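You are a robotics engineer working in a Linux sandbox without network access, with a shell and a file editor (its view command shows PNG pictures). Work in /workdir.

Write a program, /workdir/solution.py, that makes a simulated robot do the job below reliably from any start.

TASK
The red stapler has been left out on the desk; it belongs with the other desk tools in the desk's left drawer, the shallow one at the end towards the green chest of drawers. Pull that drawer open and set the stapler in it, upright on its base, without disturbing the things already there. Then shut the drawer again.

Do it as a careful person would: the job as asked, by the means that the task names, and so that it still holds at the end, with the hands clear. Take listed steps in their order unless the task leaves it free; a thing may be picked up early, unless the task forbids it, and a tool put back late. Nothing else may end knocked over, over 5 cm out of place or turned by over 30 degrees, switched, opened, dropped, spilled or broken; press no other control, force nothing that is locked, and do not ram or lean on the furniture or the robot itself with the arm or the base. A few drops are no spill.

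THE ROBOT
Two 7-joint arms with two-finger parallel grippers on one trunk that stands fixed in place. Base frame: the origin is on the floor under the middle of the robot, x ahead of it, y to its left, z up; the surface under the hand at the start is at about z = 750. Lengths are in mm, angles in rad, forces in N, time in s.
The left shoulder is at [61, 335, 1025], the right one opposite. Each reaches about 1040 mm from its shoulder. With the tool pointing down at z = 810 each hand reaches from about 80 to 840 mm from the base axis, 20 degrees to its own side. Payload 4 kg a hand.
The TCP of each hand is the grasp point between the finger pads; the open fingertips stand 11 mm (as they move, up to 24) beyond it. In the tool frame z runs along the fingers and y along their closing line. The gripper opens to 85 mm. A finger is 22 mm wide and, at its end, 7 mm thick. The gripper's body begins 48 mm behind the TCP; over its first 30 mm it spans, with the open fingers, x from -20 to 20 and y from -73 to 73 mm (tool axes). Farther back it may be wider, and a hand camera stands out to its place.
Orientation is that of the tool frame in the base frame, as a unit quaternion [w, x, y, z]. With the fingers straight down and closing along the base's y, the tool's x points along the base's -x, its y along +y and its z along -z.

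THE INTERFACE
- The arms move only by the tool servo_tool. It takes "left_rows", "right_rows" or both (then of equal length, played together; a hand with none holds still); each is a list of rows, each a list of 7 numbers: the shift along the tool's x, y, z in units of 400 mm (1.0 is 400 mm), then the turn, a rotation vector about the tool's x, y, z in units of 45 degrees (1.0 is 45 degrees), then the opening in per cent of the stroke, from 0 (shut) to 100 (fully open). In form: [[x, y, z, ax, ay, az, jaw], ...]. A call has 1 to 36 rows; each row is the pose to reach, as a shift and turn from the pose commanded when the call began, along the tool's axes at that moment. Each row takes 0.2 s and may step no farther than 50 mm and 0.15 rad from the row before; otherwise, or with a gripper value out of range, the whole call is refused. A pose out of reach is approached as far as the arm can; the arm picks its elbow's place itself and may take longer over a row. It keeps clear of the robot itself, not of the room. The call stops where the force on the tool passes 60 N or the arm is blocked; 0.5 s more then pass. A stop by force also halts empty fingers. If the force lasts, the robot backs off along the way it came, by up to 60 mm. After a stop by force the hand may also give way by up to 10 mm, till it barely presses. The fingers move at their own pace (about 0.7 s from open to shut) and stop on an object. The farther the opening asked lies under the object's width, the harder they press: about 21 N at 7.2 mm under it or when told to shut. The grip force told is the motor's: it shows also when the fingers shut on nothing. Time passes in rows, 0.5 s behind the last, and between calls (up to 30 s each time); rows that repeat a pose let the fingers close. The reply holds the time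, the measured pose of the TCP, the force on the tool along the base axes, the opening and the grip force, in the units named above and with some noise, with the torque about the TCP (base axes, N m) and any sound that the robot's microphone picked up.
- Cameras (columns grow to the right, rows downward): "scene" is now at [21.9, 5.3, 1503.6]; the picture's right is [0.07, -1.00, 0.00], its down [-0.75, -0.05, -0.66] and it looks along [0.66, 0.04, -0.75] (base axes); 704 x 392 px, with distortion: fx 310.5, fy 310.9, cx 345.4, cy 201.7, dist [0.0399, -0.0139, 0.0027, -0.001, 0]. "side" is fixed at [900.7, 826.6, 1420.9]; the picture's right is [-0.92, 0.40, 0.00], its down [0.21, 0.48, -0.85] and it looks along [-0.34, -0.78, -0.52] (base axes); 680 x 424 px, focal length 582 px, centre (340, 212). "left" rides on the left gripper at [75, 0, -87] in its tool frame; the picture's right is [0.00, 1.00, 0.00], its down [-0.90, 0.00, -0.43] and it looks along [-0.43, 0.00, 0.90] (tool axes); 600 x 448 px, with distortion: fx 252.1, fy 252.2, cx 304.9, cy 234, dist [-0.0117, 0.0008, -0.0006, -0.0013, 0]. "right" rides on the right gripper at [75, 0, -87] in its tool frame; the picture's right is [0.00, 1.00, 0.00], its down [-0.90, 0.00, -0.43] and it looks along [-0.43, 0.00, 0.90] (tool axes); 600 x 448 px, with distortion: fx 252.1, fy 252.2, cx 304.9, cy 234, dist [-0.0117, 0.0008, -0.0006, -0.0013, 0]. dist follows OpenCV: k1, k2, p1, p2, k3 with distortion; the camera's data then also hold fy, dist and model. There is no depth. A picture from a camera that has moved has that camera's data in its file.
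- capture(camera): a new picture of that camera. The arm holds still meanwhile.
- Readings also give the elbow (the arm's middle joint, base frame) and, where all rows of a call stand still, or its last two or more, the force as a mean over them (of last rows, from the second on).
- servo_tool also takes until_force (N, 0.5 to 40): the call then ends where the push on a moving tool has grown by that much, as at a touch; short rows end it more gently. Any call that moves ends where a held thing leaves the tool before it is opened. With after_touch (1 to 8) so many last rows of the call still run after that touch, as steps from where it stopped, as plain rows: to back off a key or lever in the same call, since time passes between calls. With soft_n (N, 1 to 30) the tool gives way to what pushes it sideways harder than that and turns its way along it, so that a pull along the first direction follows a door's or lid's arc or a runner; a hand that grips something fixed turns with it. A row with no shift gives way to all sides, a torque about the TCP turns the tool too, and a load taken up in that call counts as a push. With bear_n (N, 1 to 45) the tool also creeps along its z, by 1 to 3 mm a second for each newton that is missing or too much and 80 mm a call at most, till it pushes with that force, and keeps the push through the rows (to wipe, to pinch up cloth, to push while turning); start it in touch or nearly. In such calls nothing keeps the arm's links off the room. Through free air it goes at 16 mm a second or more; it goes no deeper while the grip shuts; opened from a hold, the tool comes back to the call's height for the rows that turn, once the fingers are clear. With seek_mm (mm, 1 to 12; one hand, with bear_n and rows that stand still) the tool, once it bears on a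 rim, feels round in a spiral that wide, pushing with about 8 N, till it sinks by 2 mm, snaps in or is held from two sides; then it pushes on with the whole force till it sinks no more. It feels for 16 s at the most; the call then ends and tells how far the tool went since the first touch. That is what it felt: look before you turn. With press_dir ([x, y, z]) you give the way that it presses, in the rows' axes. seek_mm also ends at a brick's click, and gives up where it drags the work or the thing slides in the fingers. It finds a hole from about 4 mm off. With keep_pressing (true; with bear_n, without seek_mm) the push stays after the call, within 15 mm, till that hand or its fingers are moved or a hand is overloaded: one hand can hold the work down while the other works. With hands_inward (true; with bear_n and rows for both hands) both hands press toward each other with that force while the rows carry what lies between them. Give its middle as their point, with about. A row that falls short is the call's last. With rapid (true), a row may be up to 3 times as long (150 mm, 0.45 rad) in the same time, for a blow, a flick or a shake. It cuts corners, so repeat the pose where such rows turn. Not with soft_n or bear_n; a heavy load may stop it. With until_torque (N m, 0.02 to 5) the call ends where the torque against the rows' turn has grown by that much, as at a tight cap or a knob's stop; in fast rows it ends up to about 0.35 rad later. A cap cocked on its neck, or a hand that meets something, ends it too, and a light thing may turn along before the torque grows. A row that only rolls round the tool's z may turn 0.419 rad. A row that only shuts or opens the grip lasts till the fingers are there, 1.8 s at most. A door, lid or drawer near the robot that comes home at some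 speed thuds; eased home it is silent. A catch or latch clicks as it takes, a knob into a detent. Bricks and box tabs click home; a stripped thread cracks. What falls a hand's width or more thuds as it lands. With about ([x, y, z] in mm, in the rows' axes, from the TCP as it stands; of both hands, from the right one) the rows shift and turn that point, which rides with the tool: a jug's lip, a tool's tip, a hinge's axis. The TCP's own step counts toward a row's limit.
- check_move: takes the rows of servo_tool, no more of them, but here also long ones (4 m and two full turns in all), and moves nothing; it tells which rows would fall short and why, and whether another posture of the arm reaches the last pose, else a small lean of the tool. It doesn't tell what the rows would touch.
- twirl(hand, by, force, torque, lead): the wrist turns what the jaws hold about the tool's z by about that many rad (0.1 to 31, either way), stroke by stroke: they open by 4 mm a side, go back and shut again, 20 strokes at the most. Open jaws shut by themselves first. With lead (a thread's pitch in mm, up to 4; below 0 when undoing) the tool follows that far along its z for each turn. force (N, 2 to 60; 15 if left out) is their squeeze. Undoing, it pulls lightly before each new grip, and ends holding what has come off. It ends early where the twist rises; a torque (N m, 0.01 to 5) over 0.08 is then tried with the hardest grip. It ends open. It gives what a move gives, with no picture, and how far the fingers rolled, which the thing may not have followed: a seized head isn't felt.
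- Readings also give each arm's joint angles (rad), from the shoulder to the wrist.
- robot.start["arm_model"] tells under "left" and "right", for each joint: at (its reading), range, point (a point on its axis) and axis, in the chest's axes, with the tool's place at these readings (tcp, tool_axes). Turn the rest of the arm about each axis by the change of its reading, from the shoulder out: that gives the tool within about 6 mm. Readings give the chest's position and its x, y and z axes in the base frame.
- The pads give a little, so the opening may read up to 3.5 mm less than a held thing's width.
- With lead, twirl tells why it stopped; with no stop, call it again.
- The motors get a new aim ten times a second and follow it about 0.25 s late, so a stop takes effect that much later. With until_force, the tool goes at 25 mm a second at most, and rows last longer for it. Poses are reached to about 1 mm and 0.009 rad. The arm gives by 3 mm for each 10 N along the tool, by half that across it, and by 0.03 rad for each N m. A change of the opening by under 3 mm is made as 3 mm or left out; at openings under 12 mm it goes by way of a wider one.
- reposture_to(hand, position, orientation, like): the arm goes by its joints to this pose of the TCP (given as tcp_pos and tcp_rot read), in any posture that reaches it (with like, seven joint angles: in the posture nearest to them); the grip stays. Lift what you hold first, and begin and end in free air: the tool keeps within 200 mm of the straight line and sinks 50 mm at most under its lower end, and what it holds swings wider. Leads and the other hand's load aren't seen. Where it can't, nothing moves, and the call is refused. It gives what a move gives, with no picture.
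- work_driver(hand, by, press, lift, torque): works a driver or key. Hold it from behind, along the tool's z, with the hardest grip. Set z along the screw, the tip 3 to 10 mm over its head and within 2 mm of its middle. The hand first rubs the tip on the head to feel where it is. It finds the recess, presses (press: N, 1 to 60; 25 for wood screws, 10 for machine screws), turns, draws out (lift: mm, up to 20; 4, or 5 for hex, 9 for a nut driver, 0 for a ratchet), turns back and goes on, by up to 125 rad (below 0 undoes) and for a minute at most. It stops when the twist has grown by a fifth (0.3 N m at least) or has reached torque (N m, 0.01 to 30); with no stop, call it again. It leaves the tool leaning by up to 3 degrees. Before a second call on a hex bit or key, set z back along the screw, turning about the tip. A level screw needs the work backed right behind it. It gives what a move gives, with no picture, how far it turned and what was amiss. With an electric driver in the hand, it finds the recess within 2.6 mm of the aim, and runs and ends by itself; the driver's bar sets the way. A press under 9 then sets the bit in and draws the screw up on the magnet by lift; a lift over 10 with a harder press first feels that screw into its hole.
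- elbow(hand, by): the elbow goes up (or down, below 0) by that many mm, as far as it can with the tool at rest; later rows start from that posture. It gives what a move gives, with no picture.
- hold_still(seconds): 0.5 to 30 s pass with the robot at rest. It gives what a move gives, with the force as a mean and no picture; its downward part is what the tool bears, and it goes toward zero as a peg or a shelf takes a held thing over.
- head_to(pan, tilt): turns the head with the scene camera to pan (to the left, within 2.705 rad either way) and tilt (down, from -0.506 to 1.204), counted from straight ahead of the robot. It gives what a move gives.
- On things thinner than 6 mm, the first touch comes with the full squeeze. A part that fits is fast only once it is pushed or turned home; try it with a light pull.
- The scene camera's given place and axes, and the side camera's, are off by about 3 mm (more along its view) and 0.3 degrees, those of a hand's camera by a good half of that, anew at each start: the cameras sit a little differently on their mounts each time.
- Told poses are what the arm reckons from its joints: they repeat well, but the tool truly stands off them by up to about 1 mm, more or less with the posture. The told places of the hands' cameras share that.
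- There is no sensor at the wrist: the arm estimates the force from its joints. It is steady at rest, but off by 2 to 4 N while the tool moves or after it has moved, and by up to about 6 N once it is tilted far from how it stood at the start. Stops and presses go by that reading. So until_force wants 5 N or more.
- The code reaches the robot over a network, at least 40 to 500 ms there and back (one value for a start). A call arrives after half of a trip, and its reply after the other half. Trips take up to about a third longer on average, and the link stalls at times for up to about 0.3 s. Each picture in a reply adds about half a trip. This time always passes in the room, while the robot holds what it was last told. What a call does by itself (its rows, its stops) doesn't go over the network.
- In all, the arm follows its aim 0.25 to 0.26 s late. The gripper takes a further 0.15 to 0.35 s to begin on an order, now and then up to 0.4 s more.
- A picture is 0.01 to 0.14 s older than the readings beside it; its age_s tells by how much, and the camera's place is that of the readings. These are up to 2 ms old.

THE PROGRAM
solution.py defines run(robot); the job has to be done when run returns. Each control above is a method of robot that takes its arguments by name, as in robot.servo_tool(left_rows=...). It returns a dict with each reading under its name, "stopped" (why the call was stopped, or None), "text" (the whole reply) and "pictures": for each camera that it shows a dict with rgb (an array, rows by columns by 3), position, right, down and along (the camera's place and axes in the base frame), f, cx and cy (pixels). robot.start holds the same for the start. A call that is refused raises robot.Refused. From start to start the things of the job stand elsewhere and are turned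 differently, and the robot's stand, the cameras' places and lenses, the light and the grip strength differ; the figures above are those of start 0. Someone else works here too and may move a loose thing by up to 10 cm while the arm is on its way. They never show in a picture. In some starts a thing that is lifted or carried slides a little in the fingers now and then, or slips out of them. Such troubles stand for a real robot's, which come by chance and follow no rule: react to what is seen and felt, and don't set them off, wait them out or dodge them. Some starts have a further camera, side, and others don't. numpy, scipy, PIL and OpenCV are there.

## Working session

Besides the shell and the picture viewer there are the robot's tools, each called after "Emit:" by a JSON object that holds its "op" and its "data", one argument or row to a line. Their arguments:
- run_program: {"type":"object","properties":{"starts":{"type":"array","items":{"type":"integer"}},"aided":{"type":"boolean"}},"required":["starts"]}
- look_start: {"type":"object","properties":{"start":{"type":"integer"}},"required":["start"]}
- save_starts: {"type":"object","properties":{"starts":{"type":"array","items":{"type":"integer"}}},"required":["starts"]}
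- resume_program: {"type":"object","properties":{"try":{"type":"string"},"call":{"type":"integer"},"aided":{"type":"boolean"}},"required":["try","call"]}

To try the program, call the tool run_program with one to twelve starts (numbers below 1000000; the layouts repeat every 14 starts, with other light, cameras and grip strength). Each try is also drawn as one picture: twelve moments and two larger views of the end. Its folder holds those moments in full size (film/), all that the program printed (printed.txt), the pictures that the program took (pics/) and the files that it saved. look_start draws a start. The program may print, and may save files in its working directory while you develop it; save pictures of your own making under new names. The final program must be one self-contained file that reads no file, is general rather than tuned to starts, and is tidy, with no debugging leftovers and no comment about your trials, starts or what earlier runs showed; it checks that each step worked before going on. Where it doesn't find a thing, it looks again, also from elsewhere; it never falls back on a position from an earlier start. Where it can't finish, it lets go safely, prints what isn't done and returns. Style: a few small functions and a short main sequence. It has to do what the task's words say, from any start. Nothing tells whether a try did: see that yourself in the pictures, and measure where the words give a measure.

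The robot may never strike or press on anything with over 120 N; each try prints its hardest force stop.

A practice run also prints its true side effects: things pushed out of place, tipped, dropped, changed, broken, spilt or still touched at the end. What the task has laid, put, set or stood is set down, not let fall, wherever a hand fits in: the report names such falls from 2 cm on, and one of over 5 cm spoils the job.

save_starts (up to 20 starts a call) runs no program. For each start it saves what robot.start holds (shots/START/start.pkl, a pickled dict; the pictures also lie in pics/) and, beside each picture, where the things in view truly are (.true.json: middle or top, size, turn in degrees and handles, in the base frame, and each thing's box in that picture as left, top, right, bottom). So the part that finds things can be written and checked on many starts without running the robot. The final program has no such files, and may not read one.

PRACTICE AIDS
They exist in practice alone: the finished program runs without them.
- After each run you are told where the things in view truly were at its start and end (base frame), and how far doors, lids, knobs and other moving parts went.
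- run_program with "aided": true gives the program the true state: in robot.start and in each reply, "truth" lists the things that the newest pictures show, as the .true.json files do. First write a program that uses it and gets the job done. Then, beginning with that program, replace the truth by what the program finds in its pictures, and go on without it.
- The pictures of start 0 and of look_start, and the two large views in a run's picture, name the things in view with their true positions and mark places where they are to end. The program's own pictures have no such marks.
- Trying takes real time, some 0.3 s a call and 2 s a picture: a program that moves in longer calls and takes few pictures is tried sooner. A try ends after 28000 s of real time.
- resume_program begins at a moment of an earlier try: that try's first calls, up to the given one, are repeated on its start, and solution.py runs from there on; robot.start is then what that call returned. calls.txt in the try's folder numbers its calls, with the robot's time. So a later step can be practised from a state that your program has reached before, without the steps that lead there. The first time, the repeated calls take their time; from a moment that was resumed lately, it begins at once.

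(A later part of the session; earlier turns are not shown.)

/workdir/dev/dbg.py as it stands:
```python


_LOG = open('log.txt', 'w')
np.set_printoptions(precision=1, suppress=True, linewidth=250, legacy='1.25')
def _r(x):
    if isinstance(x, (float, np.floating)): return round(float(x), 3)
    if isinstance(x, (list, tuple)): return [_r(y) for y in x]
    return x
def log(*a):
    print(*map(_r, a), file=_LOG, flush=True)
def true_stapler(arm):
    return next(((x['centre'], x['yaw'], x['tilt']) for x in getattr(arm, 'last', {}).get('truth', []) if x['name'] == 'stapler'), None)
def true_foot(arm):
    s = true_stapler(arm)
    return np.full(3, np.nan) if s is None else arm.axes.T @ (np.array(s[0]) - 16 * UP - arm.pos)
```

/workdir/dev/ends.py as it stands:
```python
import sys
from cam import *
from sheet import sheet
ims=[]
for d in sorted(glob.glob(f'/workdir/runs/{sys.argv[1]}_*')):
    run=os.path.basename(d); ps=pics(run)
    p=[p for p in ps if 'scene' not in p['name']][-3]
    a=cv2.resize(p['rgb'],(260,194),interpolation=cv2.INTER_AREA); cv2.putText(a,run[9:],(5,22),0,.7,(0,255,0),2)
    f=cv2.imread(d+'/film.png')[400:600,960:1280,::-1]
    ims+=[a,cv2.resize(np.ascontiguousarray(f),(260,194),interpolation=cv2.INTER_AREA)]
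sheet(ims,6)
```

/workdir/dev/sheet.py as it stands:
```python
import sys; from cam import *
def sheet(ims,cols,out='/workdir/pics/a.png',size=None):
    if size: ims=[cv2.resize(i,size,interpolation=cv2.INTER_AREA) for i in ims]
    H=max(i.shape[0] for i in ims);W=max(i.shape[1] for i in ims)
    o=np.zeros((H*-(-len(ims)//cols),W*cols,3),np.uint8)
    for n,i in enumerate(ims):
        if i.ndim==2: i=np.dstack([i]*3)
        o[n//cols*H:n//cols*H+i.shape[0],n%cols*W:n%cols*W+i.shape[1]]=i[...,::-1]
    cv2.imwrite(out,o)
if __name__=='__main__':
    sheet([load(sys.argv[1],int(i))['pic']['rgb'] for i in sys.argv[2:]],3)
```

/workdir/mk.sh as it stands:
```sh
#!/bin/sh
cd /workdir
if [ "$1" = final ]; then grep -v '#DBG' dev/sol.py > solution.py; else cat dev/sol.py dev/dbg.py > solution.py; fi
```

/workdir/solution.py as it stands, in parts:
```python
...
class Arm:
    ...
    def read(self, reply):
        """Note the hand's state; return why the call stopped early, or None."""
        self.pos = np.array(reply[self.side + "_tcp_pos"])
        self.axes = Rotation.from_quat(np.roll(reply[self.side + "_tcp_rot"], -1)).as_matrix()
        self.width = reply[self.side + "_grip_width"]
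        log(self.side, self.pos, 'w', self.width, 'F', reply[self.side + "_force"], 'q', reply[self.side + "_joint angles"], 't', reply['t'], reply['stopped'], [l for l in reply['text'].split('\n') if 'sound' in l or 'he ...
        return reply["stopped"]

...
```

```bash
cd /workdir && cat dev/sol.py | sed -n 1,420p
```

```text
"""Open the desk's left drawer, stand the red stapler in it and shut the drawer again."""
from collections import namedtuple
from itertools import product

import cv2
import numpy as np
from scipy.ndimage import median_filter
from scipy.spatial.transform import Rotation

AHEAD, UP = np.array([1.0, 0.0, 0.0]), np.array([0.0, 0.0, 1.0])

# Sizes of the desk, the stapler and the robot, in mm.
DESK_Z, KNOB_Z, DRAWER_FLOOR_Z, DRAWER_RIM_Z = 750, 655, 607, 712
EDGE_TO_KNOB, CORNER_TO_KNOB, KNOB_SIZE = 10, 430, 35
KNOB_TO_INSIDE, DRAWER_HALF_WIDTH, PULL = 58, 325, 340
COVER_LENGTH, COVER_WIDTH, COVER_HEIGHT, BASE_WIDTH, BASE_THICKNESS = 140, 34, 43, 38, 8
GRIP_HEIGHT, LIFT, FINGERTIP = 32, 20, 24
HAND_LENGTH, WRIST_REACH, STROKE = 310, 715, 85
CAMERA_PLACE, CAMERA_TILT = np.array([75.0, 0.0, -87.0]), 25.5
HAND_CORNERS = np.array([(x, side * y, z) for side in (-1, 1) for x, y, z in (
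    (0, 45, 15), (20, 70, -48), (-20, 70, -48), (115, 25, -75), (-60, 35, -75), (-60, 45, -130), (-55, 45, -200))])

Blob = namedtuple("Blob", "centre axis length width")
Grasp = namedtuple("Grasp", "arm foot point axes axis pitch roll")


class Unfinished(Exception):
    """A step of the job could not be done."""


# ---------------------------------------------------------------- geometry

def unit(v):
    return v / np.linalg.norm(v)


def level(v):
    return unit(v * [1, 1, 0])


def turned(v, degrees):
    return Rotation.from_euler("z", degrees, degrees=True).apply(v)


def top_side(axis):
    return unit(UP - axis[2] * axis)


def hand_axes(heading, pitch=0.0, roll=0.0):
    """Tool axes: fingers down, camera towards heading, then rolled and pitched up that way."""
    down = np.column_stack([heading, np.cross(heading, top_side(heading)), -top_side(heading)])
    return down @ Rotation.from_euler("XY", [roll, pitch], degrees=True).as_matrix()


class Desk:
    """Frame with its origin on the floor under the knob of the shut drawer."""

    def __init__(self, knob, inward):
        self.knob, self.inward, self.left = knob, inward, np.cross(UP, inward)
        self.opening = 0.0

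    def point(self, depth, left, z):
        return (self.knob * [1, 1, 0] + np.multiply.outer(depth, self.inward)
                + np.multiply.outer(left, self.left) + UP * z)

    def depth_left(self, point):
        return (point - self.knob) @ self.inward, (point - self.knob) @ self.left

    def has_room(self, pos, axes):
        """Whether a hand at pos is clear of the desk's edge and of the open drawer's walls."""
        corners = pos[..., None, :] + HAND_CORNERS @ axes.T
        depth, left = self.depth_left(corners)
        inside = (depth > KNOB_TO_INSIDE - self.opening + 10) & (abs(left) < DRAWER_HALF_WIDTH - 10)
        return (((corners[..., 2] > DESK_Z + 5) | (depth < -EDGE_TO_KNOB - 25))
                & ((corners[..., 2] > DRAWER_RIM_Z + 10) | inside)).all(axis=-1)


def at_height(point, z):
    return point * [1, 1, 0] + z * UP


# ---------------------------------------------------------------- the arms

class Arm:
    def __init__(self, robot, side):
        model = robot.start["arm_model"][side]
        self.robot, self.side, self.jaw = robot, side, STROKE
        self.shoulder = np.add(robot.start["chest position"], model["point"][1])
        self.swivel_sign = np.sign(model["axis"][0][2])
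        self.read(robot.start)

    def read(self, reply):
        """Note the hand's state; return why the call stopped early, or None."""
        self.pos = np.array(reply[self.side + "_tcp_pos"])
        self.axes = Rotation.from_quat(np.roll(reply[self.side + "_tcp_rot"], -1)).as_matrix()
        self.width = reply[self.side + "_grip_width"]
        log(self.side, self.pos, 'w', self.width, 'F', reply[self.side + "_force"], 'q', reply[self.side + "_joint angles"], 't', reply['t'], reply['stopped'], [l for l in reply['text'].split('\n') if 'sound' in l or 'heard' in l])  #DBG
        return reply["stopped"]

    def reaches(self, pos, axes):
        return np.linalg.norm(pos - HAND_LENGTH * axes[:, 2] - self.shoulder) <= WRIST_REACH

    def servo(self, steps, **options):
        rows = [[*map(float, step), 100 * self.jaw / STROKE] for step in steps]
        return self.read(self.robot.servo_tool(**{self.side + "_rows": rows}, **options))

    def move(self, pos, axes=None, step=35, **options):
        """Go in a straight line, step mm a row; return why it stopped early, or None."""
        axes = self.axes if axes is None else axes
        while True:
            shift = self.axes.T @ (pos - self.pos)
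            turn = Rotation.from_matrix(self.axes.T @ axes).as_rotvec()
            count = int(max(np.linalg.norm(shift) / step, np.linalg.norm(turn) / 0.12)) + 1
            whole, before = np.r_[shift / 400, turn / (np.pi / 4)], self.pos
            stopped = self.servo([whole * (i + 1) / count for i in range(min(count, 36))], **options)
            if stopped or count <= 36 or np.linalg.norm(self.pos - before) < step:
                return stopped

    def feel(self, pos, axes, step, force):
        """Go towards pos; whether the hand was stopped for good, by a touch or by losing what it held."""
        for _ in range(6):
            before, width = self.pos, self.width
            if not self.move(pos, axes, step, until_force=force):
                return False
            if np.linalg.norm(self.pos - before) < 3 or not self.holds(width):
                break
        return True

    def go(self, pos, axes=None):
        """A move through free air, which has to arrive."""
        if self.move(pos, axes) or np.linalg.norm(self.pos - pos) > 15:
            raise Unfinished(f"the {self.side} hand could not go where it had to")

    def swing(self, pos, axes):
        """Go by the joints into a posture with the elbow up and the wrist untwisted; failing that, go straight."""
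        wrist = unit(pos - HAND_LENGTH * axes[:, 2] - self.shoulder)
        lift, elbow = np.arccos(wrist[2]) - 0.6, 1.6
        like = [self.swivel_sign * np.arctan2(wrist[1], wrist[0]), lift, 0, elbow, 0,
                np.arccos(np.clip(axes[2, 2], -1, 1)) - lift - elbow, 0]
        quat = np.roll(Rotation.from_matrix(axes).as_quat(), 1)
        for _ in range(5):
            try:
                if self.read(self.robot.reposture_to(hand=self.side, position=pos.tolist(), orientation=quat.tolist(),
                                                     like=[float(q) for q in like])):
                    raise Unfinished(f"the {self.side} arm was stopped on its way")
                return
            except self.robot.Refused:
                log('swing refused')  #DBG
                self.go(self.pos + (pos - self.pos) / 10)
        self.go(pos, axes)

    def park(self):
        """Stand high at the robot's side, out of the head camera's view."""
        pos = np.array([400.0, np.sign(self.shoulder[1]) * 470, DESK_Z + 300])
        if np.linalg.norm(self.pos - pos) > 5:
            self.swing(pos, hand_axes(AHEAD))

    def set_jaw(self, mm):
        self.jaw = mm
        self.servo([np.zeros(6)] * 2)

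    def holds(self, width):
        return abs(self.width - width) < 6

    def picture(self):
        self.last = self.robot.capture(camera=self.side); return self.last["pictures"][self.side]  #DBG
        return self.robot.capture(camera=self.side)["pictures"][self.side]

    def look_down(self, point, distance, heading):
        """Picture a point from as steeply above as the arm reaches, clear of the fingers."""
        for pitch in range(18, 70, 4):
            axes = hand_axes(heading, pitch)
            sight = hand_axes(heading, pitch - CAMERA_TILT + 8)[:, 2]
            pos = point - distance * sight - axes @ CAMERA_PLACE
            if self.reaches(pos, axes):
                self.go(pos, axes)
                return self.picture()
        raise Unfinished(f"the {self.side} hand cannot get near enough to look")


# ---------------------------------------------------------------- pictures

def lens(pic):
    matrix = np.array([[pic["f"], 0, pic["cx"]], [0, pic.get("fy", pic["f"]), pic["cy"]], [0, 0, 1]])
    return matrix, np.array(pic.get("dist", np.zeros(5))), np.array([pic["right"], pic["down"], pic["along"]])


def colours(pic):
    """Per pixel, in logarithms: brightness, red over green, green over blue."""
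    r, g, b = cv2.split(np.log(cv2.GaussianBlur(pic["rgb"].astype(np.float32), (0, 0), 0.7) + 12))
    return np.dstack([g, r - g, g - b])


def sample(pic, points):
    """The colours at a grid of points in the room; NaN where they are out of view."""
    matrix, dist, axes = lens(pic)
    local = (points.reshape(-1, 3) - pic["position"]) @ axes.T
    pixels = cv2.projectPoints(local, np.zeros(3), np.zeros(3), matrix, dist)[0].astype(np.float32)
    pixels[local[:, 2] < 0.5 * np.linalg.norm(local, axis=1)] = -9
    return cv2.remap(colours(pic), pixels.reshape(*points.shape[:2], 2), None, cv2.INTER_LINEAR,
                     borderValue=(np.nan,) * 3)


def blobs(pic, mask, origin, u, v):
    """The patches of a mask, as rectangles in the plane through origin along u and v."""
    matrix, dist, axes = lens(pic)
    mask = cv2.morphologyEx(mask.astype(np.uint8), cv2.MORPH_OPEN, np.ones((3, 3), np.uint8))
    normal, eye, found = np.cross(u, v), np.array(pic["position"]), []
    for outline in cv2.findContours(mask, cv2.RETR_LIST, cv2.CHAIN_APPROX_SIMPLE)[0]:
        flat = cv2.undistortPoints(outline.astype(np.float64), matrix, dist)[:, 0]
        rays = np.c_[flat, np.ones(len(flat))] @ axes
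        along = (origin - eye) @ normal / (rays @ normal)
        if along.min() > 0:
            points = (eye + rays * along[:, None] - origin) @ np.c_[u, v]
            (a, b), size, angle = cv2.minAreaRect(points.astype(np.float32))
            angle = np.radians(angle + 90 * (size[1] > size[0]))
            found.append(Blob(origin + a * u + b * v, np.cos(angle) * u + np.sin(angle) * v, max(size), min(size)))
    return found


def red_blobs(pic, origin, slope=AHEAD):
    colour = colours(pic)
    return blobs(pic, colour[..., 1] - colour[..., 2] > 0.42, origin, slope, level(np.cross(UP, slope)))


def end_of(blob, way):
    return blob.centre + blob.length / 2 * blob.axis * np.sign(blob.axis @ way)


def nearest(found, point):
    return min(found, key=lambda blob: np.linalg.norm(blob.centre - point), default=None)


def intersect(pics, found):
    """Where the lines of sight to a blob cross; None if it is missing or they pass each other."""
    if any(blob is None for blob in found):
        return None
    eyes = [np.array(pic["position"]) for pic in pics]
    rays = [unit(blob.centre - eye) for blob, eye in zip(found, eyes)]
    across = [np.eye(3) - np.outer(ray, ray) for ray in rays]
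    point = np.linalg.solve(sum(across), sum(m @ eye for m, eye in zip(across, eyes)))
    log('intersect', point, [np.linalg.norm(m @ (point - eye)) for m, eye in zip(across, eyes)], [(b.length, b.width) for b in found])  #DBG
    return point if all(np.linalg.norm(m @ (point - eye)) < 4 for m, eye in zip(across, eyes)) else None


def head_picture(robot, pan, tilt):
    robot.head_to(pan=pan, tilt=tilt)
    return robot.capture(camera="scene")["pictures"]["scene"]


# ---------------------------------------------------------------- the desk

def desk_top_points(pic):
    """Points at desk height that show its wood, which is brighter and yellower than the floor's."""
    x, y = np.meshgrid(np.arange(-300, 1400, 8.0), np.arange(-1300, 1300, 8.0))
    grid = np.dstack([x, y, np.full_like(x, DESK_Z)])
    bright, red, yellow = np.moveaxis(sample(pic, grid), -1, 0)
    hue, warmth = red - yellow, red + yellow
    wood = (bright > 4.5) & (warmth > 0.35) & (red > 0.1) & (hue < 0.03)
    if wood.sum() < 500:
        return np.empty((0, 3))
    yellowest = wood & (hue < np.percentile(hue[wood], 30))
    return grid[wood & (hue < np.median(hue[yellowest]) + 0.1) & (warmth > np.median(warmth[yellowest]) - 0.2)]


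def fit_edge(pics, edge, lefts):
    """Make the line of the desk's edge exact by the step in brightness across it."""
    depths, points = np.arange(-30, 31, 1.0), []
    for pic in pics:
        bright = sample(pic, edge.point(*np.meshgrid(depths, lefts), DESK_Z))[..., 0]
        rise = bright[:, 4:] - bright[:, :-4]
        seen = rise.max(axis=1) > 0.1
        points += list(np.c_[lefts[seen], depths[rise[seen].argmax(axis=1) + 2]])
    dx, dy, x, y = cv2.fitLine(np.float32(points), cv2.DIST_WELSCH, 0, 0.01, 0.001)[:, 0]
    return Desk(edge.point(y, x, DESK_Z), unit(edge.inward - dy / dx * edge.left))


def desk_in(pics):
    """The desk's frame, roughly, from its front edge and left corner; None if not seen."""
    top, edges = np.vstack([desk_top_points(pic) for pic in pics]), []
    for inward in (turned(AHEAD, degrees) for degrees in range(-100, 101)):
        counts = np.histogram(top @ inward, bins=125, range=(100, 1100))[0]
        steps = np.convolve(counts, [1] * 4 + [-1] * 4, "valid")
        edges.append((steps.max(), Desk((132 + 8 * steps.argmax()) * inward, inward)))
    edge = max(edges, key=lambda edge: edge[0])[1]
    depth, left = edge.depth_left(top)
    counts, lefts = np.histogram(left[(depth > 15) & (depth < 95)], bins=np.arange(-1400, 1401, 10))
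    lefts = lefts[:-1][counts > 8]
    if len(lefts) < 70:
        return None
    edge = fit_edge(pics, edge, lefts)
    corner = edge.point(0, (lefts[-1] * edge.left - edge.knob) @ edge.left, DESK_Z)
    return Desk(corner + EDGE_TO_KNOB * edge.inward - CORNER_TO_KNOB * edge.left + (KNOB_Z - DESK_Z) * UP, edge.inward)


def find_desk(robot):
    for pans, tilt in (((0.5, -0.5), 0.8), ((1.0, 0.0, -1.0), 0.7)):
        desk = desk_in([head_picture(robot, pan, tilt) for pan in pans])
        if desk:
            return desk
    raise Unfinished("the desk was not found")


# ---------------------------------------------------------------- the drawer

def knob_pose(desk, opening, back=0):
    """The hand on the knob: nearly level under the desk's edge, steeper as the drawer comes out."""
    axes = hand_axes(desk.inward, np.interp(opening, [60, PULL], [80, 12]))
    return desk.knob - (opening + back) * desk.inward - 7 * axes[:, 2], axes


def before_knob(desk, aside=0):
    return desk.point(-200, aside, KNOB_Z + 60), hand_axes(desk.inward, 75)


def above_knob(desk):
    return desk.point(-desk.opening - 25, 0, DESK_Z + 70), hand_axes(desk.inward, 12)


def centre_on_rim(pic, blob):
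    """Shift a knob's patch, which a highlight may have cut into, to the middle of its outline."""
    sight = unit(blob.centre - pic["position"])
    u = level(np.cross(UP, sight))
    a, b = np.meshgrid(*[np.arange(-30, 30.1, 0.5)] * 2)
    grid = blob.centre + a[..., None] * u + b[..., None] * np.cross(sight, u)
    colour = cv2.GaussianBlur(np.nan_to_num(sample(pic, grid)), (0, 0), 1)
    edges = np.linalg.norm(np.gradient(colour, axis=(0, 1)), axis=(0, 3)) ** 0.5
    rim = np.exp(-(np.hypot(a, b) - KNOB_SIZE / 2 + 0.5) ** 2)[20:-20, 20:-20]
    fit = cv2.matchTemplate(np.float32(edges), np.float32(rim), cv2.TM_CCORR)
    return blob._replace(centre=grid[40:-40, 40:-40].reshape(-1, 3)[fit.argmax()])


def knob_in(pic, desk, guess):
    """The round patch, warmer than the grey front, that lies nearest to guess."""
    strip = guess + np.arange(-150, 150, 5)[:, None, None] * desk.left + np.arange(-20, 20, 5)[:, None] * UP
    front = np.nanmedian(sample(pic, strip)[..., 1:].sum(axis=2))
    found = blobs(pic, colours(pic)[..., 1:].sum(axis=2) > front + 0.2, guess, desk.left, UP)
    blob = nearest([blob for blob in found if 0.5 < blob.width / KNOB_SIZE and blob.length / KNOB_SIZE < 1.5
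                    and abs(blob.centre[2] - KNOB_Z) < 25 and np.linalg.norm(blob.centre - guess) < 250], guess)
    return blob and centre_on_rim(pic, blob)


def measure_knob(arm, desk, guess):
    """Locate the knob from two places in front of it; None if it is not seen."""
    pics = []
    for aside in (-55, 55):
        arm.go(guess - 90 * desk.inward + aside * desk.left - 20 * UP, hand_axes(desk.inward, 80))
        pics.append(arm.picture())
    return intersect(pics, [knob_in(pic, desk, guess) for pic in pics])


def find_knob(arm, desk):
    """The desk's frame, made exact by the hand's camera."""
    arm.swing(*before_knob(desk))
    for aside in (0, -90, 90):
        arm.go(*before_knob(desk, aside))
        seen = knob_in(arm.picture(), desk, desk.knob)
        knob = measure_knob(arm, desk, seen.centre) if seen else None
        if knob is not None and np.linalg.norm(knob - seen.centre) < 30:
            return Desk(knob, desk.inward)
    raise Unfinished("the left drawer's knob was not found")


def slide_drawer(arm, desk, legs):
    """Grip the knob, take it through legs of (opening, step, force) and let go; whether it met a stop."""
    arm.jaw, met = 60, False
    arm.go(*knob_pose(desk, desk.opening, back=25))
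    arm.move(*knob_pose(desk, desk.opening), step=6, until_force=10)
    arm.set_jaw(0)
    for opening, step, force in legs:
        if arm.holds(KNOB_SIZE) and not met:
            met = arm.feel(*knob_pose(desk, opening), step, force)
            desk.opening = max(0, -desk.depth_left(arm.pos + 7 * arm.axes[:, 2])[0])
    arm.set_jaw(60)
    arm.go(arm.pos - 20 * desk.inward)
    return met


def see_opening(arm, desk):
    """Measure by its knob how far the drawer stands open; whether the knob was seen."""
    knob = measure_knob(arm, desk, desk.knob - desk.opening * desk.inward)
    if knob is not None:
        desk.opening = -desk.depth_left(knob)[0]
        log('opening', desk.opening)  #DBG
    return knob is not None


def open_drawer(arm, desk):
    for _ in range(3):
        slide_drawer(arm, desk, [(opening, 10, 25) for opening in (60, PULL) if opening > desk.opening])
        if desk.opening > PULL - 30:
            arm.go(*above_knob(desk))
            return
        see_opening(arm, desk)
    raise Unfinished("the drawer did not come open")


def shut_drawer(arm, desk):
    legs = (60, 10, 25), (12, 10, 25), (-15, 1.5, 13)
    arm.go(*above_knob(desk))
    for _ in range(3):
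        home = slide_drawer(arm, desk, [leg for leg in legs if leg[0] < desk.opening])
        if see_opening(arm, desk) and home and desk.opening < 9:
            arm.go(*before_knob(desk))
            return
    raise Unfinished("the drawer could not be shut")


def free_floor(pic, desk):
    """Map of the open drawer's floor, 2 mm a cell: the distance to the nearest thing or wall."""
    depths = np.arange(KNOB_TO_INSIDE - desk.opening, -EDGE_TO_KNOB, 2.0)
    lefts = np.arange(-DRAWER_HALF_WIDTH, DRAWER_HALF_WIDTH, 2.0)
    grid = desk.point(*np.meshgrid(depths, lefts, indexing="ij"), DRAWER_FLOOR_Z)
    colour = np.nan_to_num(sample(pic, grid + 4 * UP))
    wood = np.median(colour[colour[..., 0] > np.median(colour[..., 0])], axis=0)
    tint = cv2.GaussianBlur(colour, (0, 0), 0.8)[..., 1:]
    taken = ((np.linalg.norm(tint - median_filter(tint, (15, 15, 1)), axis=2) > 0.07)
             | (np.linalg.norm(tint - wood[1:], axis=2) > 0.22) | (colour[..., 0] < wood[0] - 1))
    labels = cv2.connectedComponents(taken.astype(np.uint8))[1]
    taken &= np.bincount(labels.ravel())[labels] > 70
```

```bash
cd /workdir && cat dev/sol.py | sed -n 420,800p
```

```text
    taken &= np.bincount(labels.ravel())[labels] > 70
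    return grid, 2 * cv2.distanceTransform(np.pad(np.uint8(~taken), 1), cv2.DIST_L2, 5)[1:-1, 1:-1]


def find_spot(desk, floor, pitch=0, roll=0):
    """The place and heading in the drawer with the most room for the stapler and the fingers, or None."""
    (grid, room), spots = floor, []
    for heading, order in ((desk.inward, 1), (desk.left, -1), (-desk.left, -1)):
        margin = np.minimum(*(cv2.erode(room, np.ones(cells[::order], np.uint8), borderValue=0)
                              for cells in ((75, 19), (11, 37))))
        margin *= desk.has_room(grid + GRIP_HEIGHT * UP, hand_axes(heading, pitch, roll))
        ease = cv2.blur(margin, (5, 5))
        spots.append((ease.max(), grid.reshape(-1, 3)[ease.argmax()], heading))
    log('spots', [(s[0], desk.depth_left(s[1])) for s in spots])  #DBG
    return next(((place, heading) for margin, place, heading in spots if margin > 15), None)


def survey_drawer(arm, desk):
    for depth, aside, distance in ((185, 0, 450), (150, -150, 330), (150, 150, 330)):
        middle = desk.point(depth - desk.opening, aside, DRAWER_FLOOR_Z)
        floor = free_floor(arm.look_down(middle, distance, desk.inward), desk)
        if find_spot(desk, floor):
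            return floor
    raise Unfinished("no free place was seen in the drawer")


# ---------------------------------------------------------------- finding the stapler

def stapler_guesses(robot, desk):
    """Red patches of about the stapler's size on the desk or in the drawer, best first."""
    for pan, tilt in ((-0.1, 0.85), (-0.7, 0.85), (0.5, 0.85)):
        pic, found = head_picture(robot, pan, tilt), []
        for z, depths in ((DESK_Z, (-20, 450)), (DRAWER_FLOOR_Z, (-desk.opening, 60))):
            for blob in red_blobs(pic, (z + COVER_HEIGHT) * UP):
                if (depths[0] < desk.depth_left(blob.centre)[0] < depths[1] and np.hypot(*blob.centre[:2]) < 1150
                        and 80 < blob.length < 190 and 14 < blob.width < 70):
                    found.append(blob)
        yield from sorted(found, key=lambda blob: abs(blob.length - COVER_LENGTH))


def cover_in(pic, point, slope=AHEAD):
    """The long red patch that lies nearest to a point; None if there is none."""
    found = red_blobs(pic, point, slope)
    return nearest([blob for blob in found if 60 < blob.length < 230 and 10 < blob.width < 70], point)


def line_of(pics, centre):
    """The cover's middle and slope: by its two ends if it is propped up on something, else level."""
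    seen = [cover_in(pic, centre) for pic in pics]
    if centre[2] > ground(centre)[2] + COVER_HEIGHT + 16 and all(seen):
        ends = [intersect(pics, [blob._replace(centre=end_of(blob, way)) for blob in seen])
                for way in (seen[0].axis, -seen[0].axis)]
        if all(end is not None for end in ends):
            return sum(ends) / 2, unit(ends[0] - ends[1])
    return centre, AHEAD


def measure_stapler(arm, desk, guess, slant=0):
    """Locate the red cover from two places above it, or with a slant from before it; None if not seen.

    The axis is given with the cover's darker side to its left.
    """
    heading = desk.inward if in_drawer(guess) else level(guess - arm.shoulder)
    pics = [arm.look_down(guess + aside * np.cross(UP, heading), 320, unit(heading + slant * UP))
            for aside in (45, -45)]

    def brightness_left_of(axis):
        strip = Desk(centre, axis).point(*np.meshgrid(np.arange(-40, 41, 5), np.arange(30, 45, 2)), centre[2])
        return sum(np.nanmean(sample(pic, strip)[..., 0]) for pic in pics)

    centre = intersect(pics, [cover_in(pic, guess) for pic in pics])
    if centre is None:
        return None
    if np.linalg.norm(centre - guess) > 50:
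        return measure_stapler(arm, desk, centre, slant)
    centre, slope = line_of(pics, centre)
    cover = cover_in(pics[1], centre, slope)
    if cover and abs(cover.length - COVER_LENGTH) < 30:
        return cover._replace(centre=centre, axis=min(cover.axis, -cover.axis, key=brightness_left_of))
    return None


def find_stapler(robot, arms, desk):
    for arm in arms:
        arm.park()
    for slant in (0, 0.6):
        for guess in stapler_guesses(robot, desk):
            arm = min(arms, key=lambda arm: np.linalg.norm(guess.centre - arm.shoulder))
            cover = measure_stapler(arm, desk, guess.centre, slant)
            if cover:
                return cover
            arm.park()
    raise Unfinished("the stapler was not found")


def in_drawer(point):
    return point[2] < DESK_Z - 20


def ground(point):
    """What lies under a point: the drawer's floor or the desk's top."""
    return at_height(point, DRAWER_FLOOR_Z if in_drawer(point) else DESK_Z)


def on_side(cover):
    return cover.width < 0.8 * COVER_WIDTH


def stands(cover):
    return not on_side(cover) and abs(cover.centre[2] - ground(cover.centre)[2] - COVER_HEIGHT) < 16


def foot_of(cover):
    """The middle of the stapler's base; if it lies on its side, where that will be once it is stood up."""
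    if on_side(cover):
        return ground(cover.centre) + (COVER_HEIGHT + BASE_WIDTH / 2) * np.cross(UP, cover.axis)
    return ground(cover.centre) if stands(cover) else cover.centre - COVER_HEIGHT * top_side(cover.axis)


# ---------------------------------------------------------------- handling the stapler

def plan_grasp(arms, desk, cover):
    """The most upright grip across the cover that an arm reaches and has room for, or None.

    A leaning hand grips higher, and a steeply leaning one nearer to the close end.
    """
    foot = foot_of(cover)
    leans = sorted(product(range(0, 67, 3), range(-30, 31, 3)), key=lambda lean: lean[0] + 8 * abs(lean[1]))
    for (pitch, roll), arm in product(leans, sorted(arms, key=lambda arm: np.linalg.norm(foot - arm.shoulder))):
        axis = cover.axis * np.sign(level(cover.axis) @ (foot - arm.shoulder))
        axes, height = hand_axes(axis, pitch, roll), GRIP_HEIGHT + pitch / 6 + abs(roll) / 3
        point = foot + height * top_side(axis) - np.interp(pitch, [42, 60], [0, 45]) * axis
        if (arm.reaches(point + LIFT * UP, axes) and arm.reaches(point - 75 * axes[:, 2], axes)
                and desk.has_room(point, axes)):
            return Grasp(arm, foot, point, axes, axis, pitch, roll)
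    return None


def stand_up(grasp, cover):
    """Roll the stapler from its side onto its base, with the fingertips on the base's upper edge."""
    arm, axes, out = grasp.arm, grasp.axes, np.cross(UP, cover.axis)
    edge = ground(cover.centre) + (COVER_HEIGHT - 7) * out + BASE_WIDTH * UP - FINGERTIP * axes[:, 2]
    angles, span = np.radians(np.arange(0, 66, 4))[:, None], BASE_WIDTH - BASE_THICKNESS
    arc = (span * np.sin(angles) + BASE_THICKNESS * angles) * out + (span * (np.cos(angles) - 1) - 3) * UP
    arm.jaw = 0
    arm.go(at_height(edge, DESK_Z + 110), axes)
    arm.go(edge + 25 * UP)
    if arm.feel(edge - 8 * UP, axes, 3, 6) and arm.pos[2] < edge[2] + 12:
        arm.servo(np.c_[arc @ arm.axes / 400, np.zeros_like(arc)])
        arm.move(arm.pos + 25 * out, step=8)
    arm.go(at_height(arm.pos, DESK_Z + 110))
    arm.jaw = 56


def in_line(grasp):
    """Whether the hand's camera shows the cover lying as the grasp expects it."""
    seen = cover_in(grasp.arm.picture(), grasp.foot + COVER_HEIGHT * top_side(grasp.axis), grasp.axis)
    if seen is None:
        log('still None')  #DBG
        return False
    far_end = (end_of(seen, grasp.axis) - grasp.foot) @ grasp.axis
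    aside = (seen.centre - grasp.foot) @ level(np.cross(UP, grasp.axis))
    log('still', far_end - COVER_LENGTH / 2, aside, seen.axis @ grasp.axis, seen.length, seen.width)  #DBG
    return (abs(far_end - COVER_LENGTH / 2) < 18 + grasp.pitch / 3 and abs(aside) < 9
            and abs(seen.axis @ grasp.axis) > np.cos(np.radians(7)))


def grip(grasp):
    """Close the fingers on the cover, if it has stayed where it was; whether they hold it."""
    arm, above = grasp.arm, grasp.point - 75 * grasp.axes[:, 2]
    arm.jaw = 75
    if in_drawer(grasp.foot):
        arm.go(at_height(above, DESK_Z + 110), grasp.axes)
    arm.go(above, grasp.axes)
    if in_line(grasp) and not arm.move(grasp.point, step=8, until_force=8) and in_line(grasp):
        arm.set_jaw(0)
    return arm.holds(COVER_WIDTH)


def end_in_hand(grasp):
    """The held cover's far end in the tool's axes, its distance judged by its width; NaN if not seen."""
    arm, axis = grasp.arm, grasp.arm.axes @ grasp.axes.T @ grasp.axis
    pic = arm.picture()
    seen, eye = cover_in(pic, arm.pos, axis), pic["position"]
    if seen is None:
        log('inhand None')  #DBG
        return np.full(3, np.nan)
    return arm.axes.T @ (eye + (end_of(seen, axis) - eye) * COVER_WIDTH / seen.width - arm.pos)


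def plan_carry(grasp, desk, floor):
    """The way for the stapler's foot, ending where it is to stand, and the hand's axes on it.

    If this grip does not suit the drawer, the way leads to a place on the desk that allows a better one.
    """
    suits = grasp.pitch <= 30 and abs(grasp.roll) <= 12
    spot = find_spot(desk, floor, grasp.pitch, grasp.roll / 2) if suits else None
    near = desk.point(90, np.clip(desk.depth_left(grasp.arm.shoulder)[1], -300, 100), DESK_Z)
    place, heading = spot or (near, level(grasp.axis))
    height = grasp.foot[2] + abs(grasp.axis[2]) * COVER_LENGTH / 2 + LIFT
    if in_drawer(place) == in_drawer(grasp.foot):
        way = [at_height(place, height)]
    elif in_drawer(place):
        way = [desk.point(70, desk.depth_left(place)[1], height), at_height(place, height), place + 45 * UP]
    else:
        clear = desk.point(-170, desk.depth_left(grasp.foot)[1], height)
        way = [clear, at_height(clear, DESK_Z + 45), place + 45 * UP]
    return [grasp.foot + LIFT * UP, *way, place], hand_axes(heading, grasp.pitch, grasp.roll / 2)


def deliver(grasp, desk, path, axes):
    """Carry the stapler along the path and feel it down; return where it came to rest, or None.

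    A slide in the fingers is allowed for; before the desk's edge, a long one ends the way for a new grip.
    """
    arm, (*way, place) = grasp.arm, path
    foot, gripped, slide = grasp.axes.T @ (grasp.foot - grasp.point), end_in_hand(grasp), np.zeros(3)
    for point, turn in zip(way, [arm.axes] + [axes] * len(way)):
        if arm.move(point - turn @ (foot + slide), turn, step=20) or not arm.holds(COVER_WIDTH):
            return None
        slide = np.nan_to_num(end_in_hand(grasp) - gripped) * [1, 0, 1]
        log('slide', slide, np.linalg.norm(slide), true_foot(arm) - foot)  #DBG
        if np.linalg.norm(slide) > 10 and in_drawer(place) and desk.depth_left(point)[0] > 0:
            place = at_height(arm.pos + turn @ (foot + slide), DESK_Z)
            break
    goal = place - turn @ (foot + slide)
    arm.feel(goal - 2 * UP, turn, 5, 6)
    return place if arm.holds(COVER_WIDTH) and arm.pos[2] < goal[2] + 42 else None


def let_go(arm):
    if arm.jaw == 0:
        arm.set_jaw(56)
    arm.move(arm.pos - 55 * arm.axes[:, 2])


def move_stapler(grasp, desk, floor):
    """Pick the stapler up and set it down; return where, or None. If the way is blocked, put it back."""
    arm, place = grasp.arm, None
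    if grip(grasp):
        path, axes = plan_carry(grasp, desk, floor)
        place = deliver(grasp, desk, path, axes)
        if place is None and arm.holds(COVER_WIDTH):
            deliver(grasp, desk, [at_height(arm.pos, path[0][2]), path[0], grasp.foot], grasp.axes)
    arm.picture()  #DBG
    let_go(arm)
    arm.go(at_height(arm.pos, max(arm.pos[2], DESK_Z + 110)))
    return place


def stow_stapler(robot, arms, desk, floor):
    """Look and act in turns, until the stapler has been set down in the drawer and is seen standing there."""
    cover = find_stapler(robot, arms, desk)
    for _ in range(10):
        log('truth', [true_stapler(arm) for arm in arms], 'tilt', np.degrees(np.arcsin(cover.axis[2])))  #DBG
        log('cover', cover, np.degrees(np.arctan2(cover.axis[1], cover.axis[0])), desk.depth_left(cover.centre))  #DBG
        grasp = plan_grasp(arms, desk, cover)
        if grasp is None:
            if stands(cover) and in_drawer(cover.centre):
                return
            cover = find_stapler(robot, arms, desk)
            continue
        log('grasp', grasp.arm.side + ' side' * on_side(cover), grasp[4:])  #DBG
        for arm in arms:
            if arm is not grasp.arm:
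                arm.park()
        place = stand_up(grasp, cover) if on_side(cover) else move_stapler(grasp, desk, floor)
        guess = (grasp.foot if place is None else place) + COVER_HEIGHT * UP
        cover = measure_stapler(grasp.arm, desk, guess) or find_stapler(robot, arms, desk)
        if place is not None and in_drawer(place) and stands(cover) and np.linalg.norm(cover.centre - guess) < 35:
            log('final', cover, desk.depth_left(cover.centre))  #DBG
            return
    raise Unfinished("the stapler could not be set upright into the drawer")


# ---------------------------------------------------------------- the job

def run(robot):
    arms = [Arm(robot, side) for side in ("left", "right")]
    to_do = ["open the drawer", "set the stapler in it", "shut the drawer"]
    try:
        for arm in arms:
            arm.park()
        desk = find_desk(robot)
        log('desk', desk.knob, np.degrees(np.arctan2(desk.inward[1], desk.inward[0])))  #DBG
        puller = min(arms, key=lambda arm: np.linalg.norm(desk.point(-HAND_LENGTH, 0, KNOB_Z) - arm.shoulder))
        desk = find_knob(puller, desk)
        open_drawer(puller, desk)
        log('opened', desk.opening)  #DBG
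        to_do.pop(0)
        stow_stapler(robot, arms, desk, survey_drawer(puller, desk))
        to_do.pop(0)
        for arm in arms:
            arm.park()
        shut_drawer(puller, desk)
        print("The stapler stands in the drawer, and the drawer is shut.")
    except (Unfinished, robot.Refused) as trouble:
        for arm in arms:
            if arm.holds(COVER_WIDTH):
                arm.feel(at_height(arm.pos, DRAWER_FLOOR_Z + GRIP_HEIGHT), arm.axes, 5, 7)
                let_go(arm)
        print(f"Stopped, as {trouble}. Not done: {', '.join(to_do)}.")
```

```bash
cd /workdir/dev && python3 ends.py 030 && ls -la ../pics/a.png
```

```text
-rw-r--r-- 1 agent agent 1901605 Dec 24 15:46 ../pics/a.png
```

View /workdir/pics/a.png

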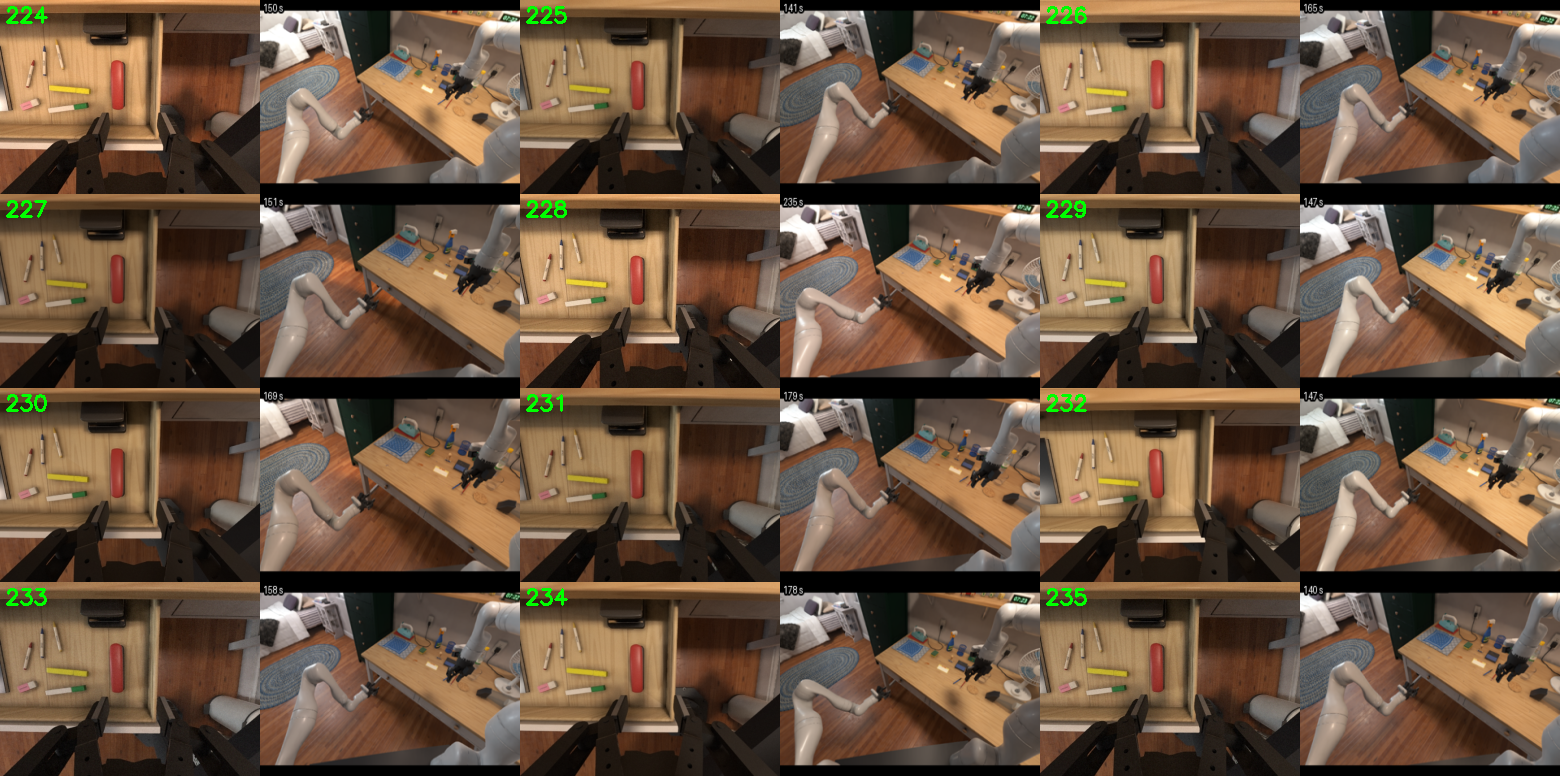

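```bash
cd /workdir && ./mk.sh final && cp solution.py dev/final_v2.py && grep -n 'log(\|DBG\|true_\|open(' solution.py; awk 'length>120' solution.py | wc -l; wc -l solution.py; python3 -m pyflakes solution.py 2>&1 | head; python3 -c "import ast;ast.parse(open('/workdir/solution.py').read())"; cat dev/ends.py; grep -E 'grasp|slide|cover' runs/030_start228/log.txt | cut -c1-220
```

```text
187:    r, g, b = cv2.split(np.log(cv2.GaussianBlur(pic["rgb"].astype(np.float32), (0, 0), 0.7) + 12))
0
704 solution.py
python3.13: No module named pyflakes
import sys
from cam import *
from sheet import sheet
ims=[]
for d in sorted(glob.glob(f'/workdir/runs/{sys.argv[1]}_*')):
    run=os.path.basename(d); ps=pics(run)
    p=[p for p in ps if 'scene' not in p['name']][-3]
    a=cv2.resize(p['rgb'],(260,194),interpolation=cv2.INTER_AREA); cv2.putText(a,run[9:],(5,22),0,.7,(0,255,0),2)
    f=cv2.imread(d+'/film.png')[400:600,960:1280,::-1]
    ims+=[a,cv2.resize(np.ascontiguousarray(f),(260,194),interpolation=cv2.INTER_AREA)]
sheet(ims,6)
cover [array([922.8,  -8.8, 793.6]), array([1. , 0.1, 0. ]), 144.755, 36.711] 4.609 [69.061, 86.602]
grasp right [array([1. , 0.1, 0. ]), 45, 0]
slide [0.7 0.  0.1] 0.675 [nan nan nan]
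slide [ 0. -0. -0.] 0.052 [nan nan nan]
cover [array([ 665.5, -298.4,  796.1]), array([1. , 0.1, 0. ]), 137.411, 35.254] 5.791 [89.63, -300.231]
grasp right [array([1. , 0.1, 0. ]), 0, 0]
slide [-0.3  0.   0. ] 0.303 [nan nan nan]
slide [-0.9 -0.  19.5] 19.522 [nan nan nan]
cover [array([ 696. , -240. ,  793.1]), array([ 0.7, -0.7, -0. ]), 138.032, 35.405] -42.78 [70.337, -237.302]
grasp right [array([ 0.7, -0.7, -0. ]), 0, 0]
slide [-1.   0.   0.1] 0.987 [nan nan nan]
slide [-0.3  0.   0.6] 0.716 [nan nan nan]
slide [-0.2  0.  -0.7] 0.752 [nan nan nan]
cover [array([535.3, -73.4, 652.5]), array([ 0.7, -0.7, -0. ]), 137.773, 35.141] -42.677 [-161.159, -231.794]
grasp right [array([ 0.7, -0.7, -0. ]), 0, 0]
slide [0.1 0.  1.3] 1.35 [nan nan nan]
slide [0.4 0.  0.7] 0.817 [nan nan nan]
```

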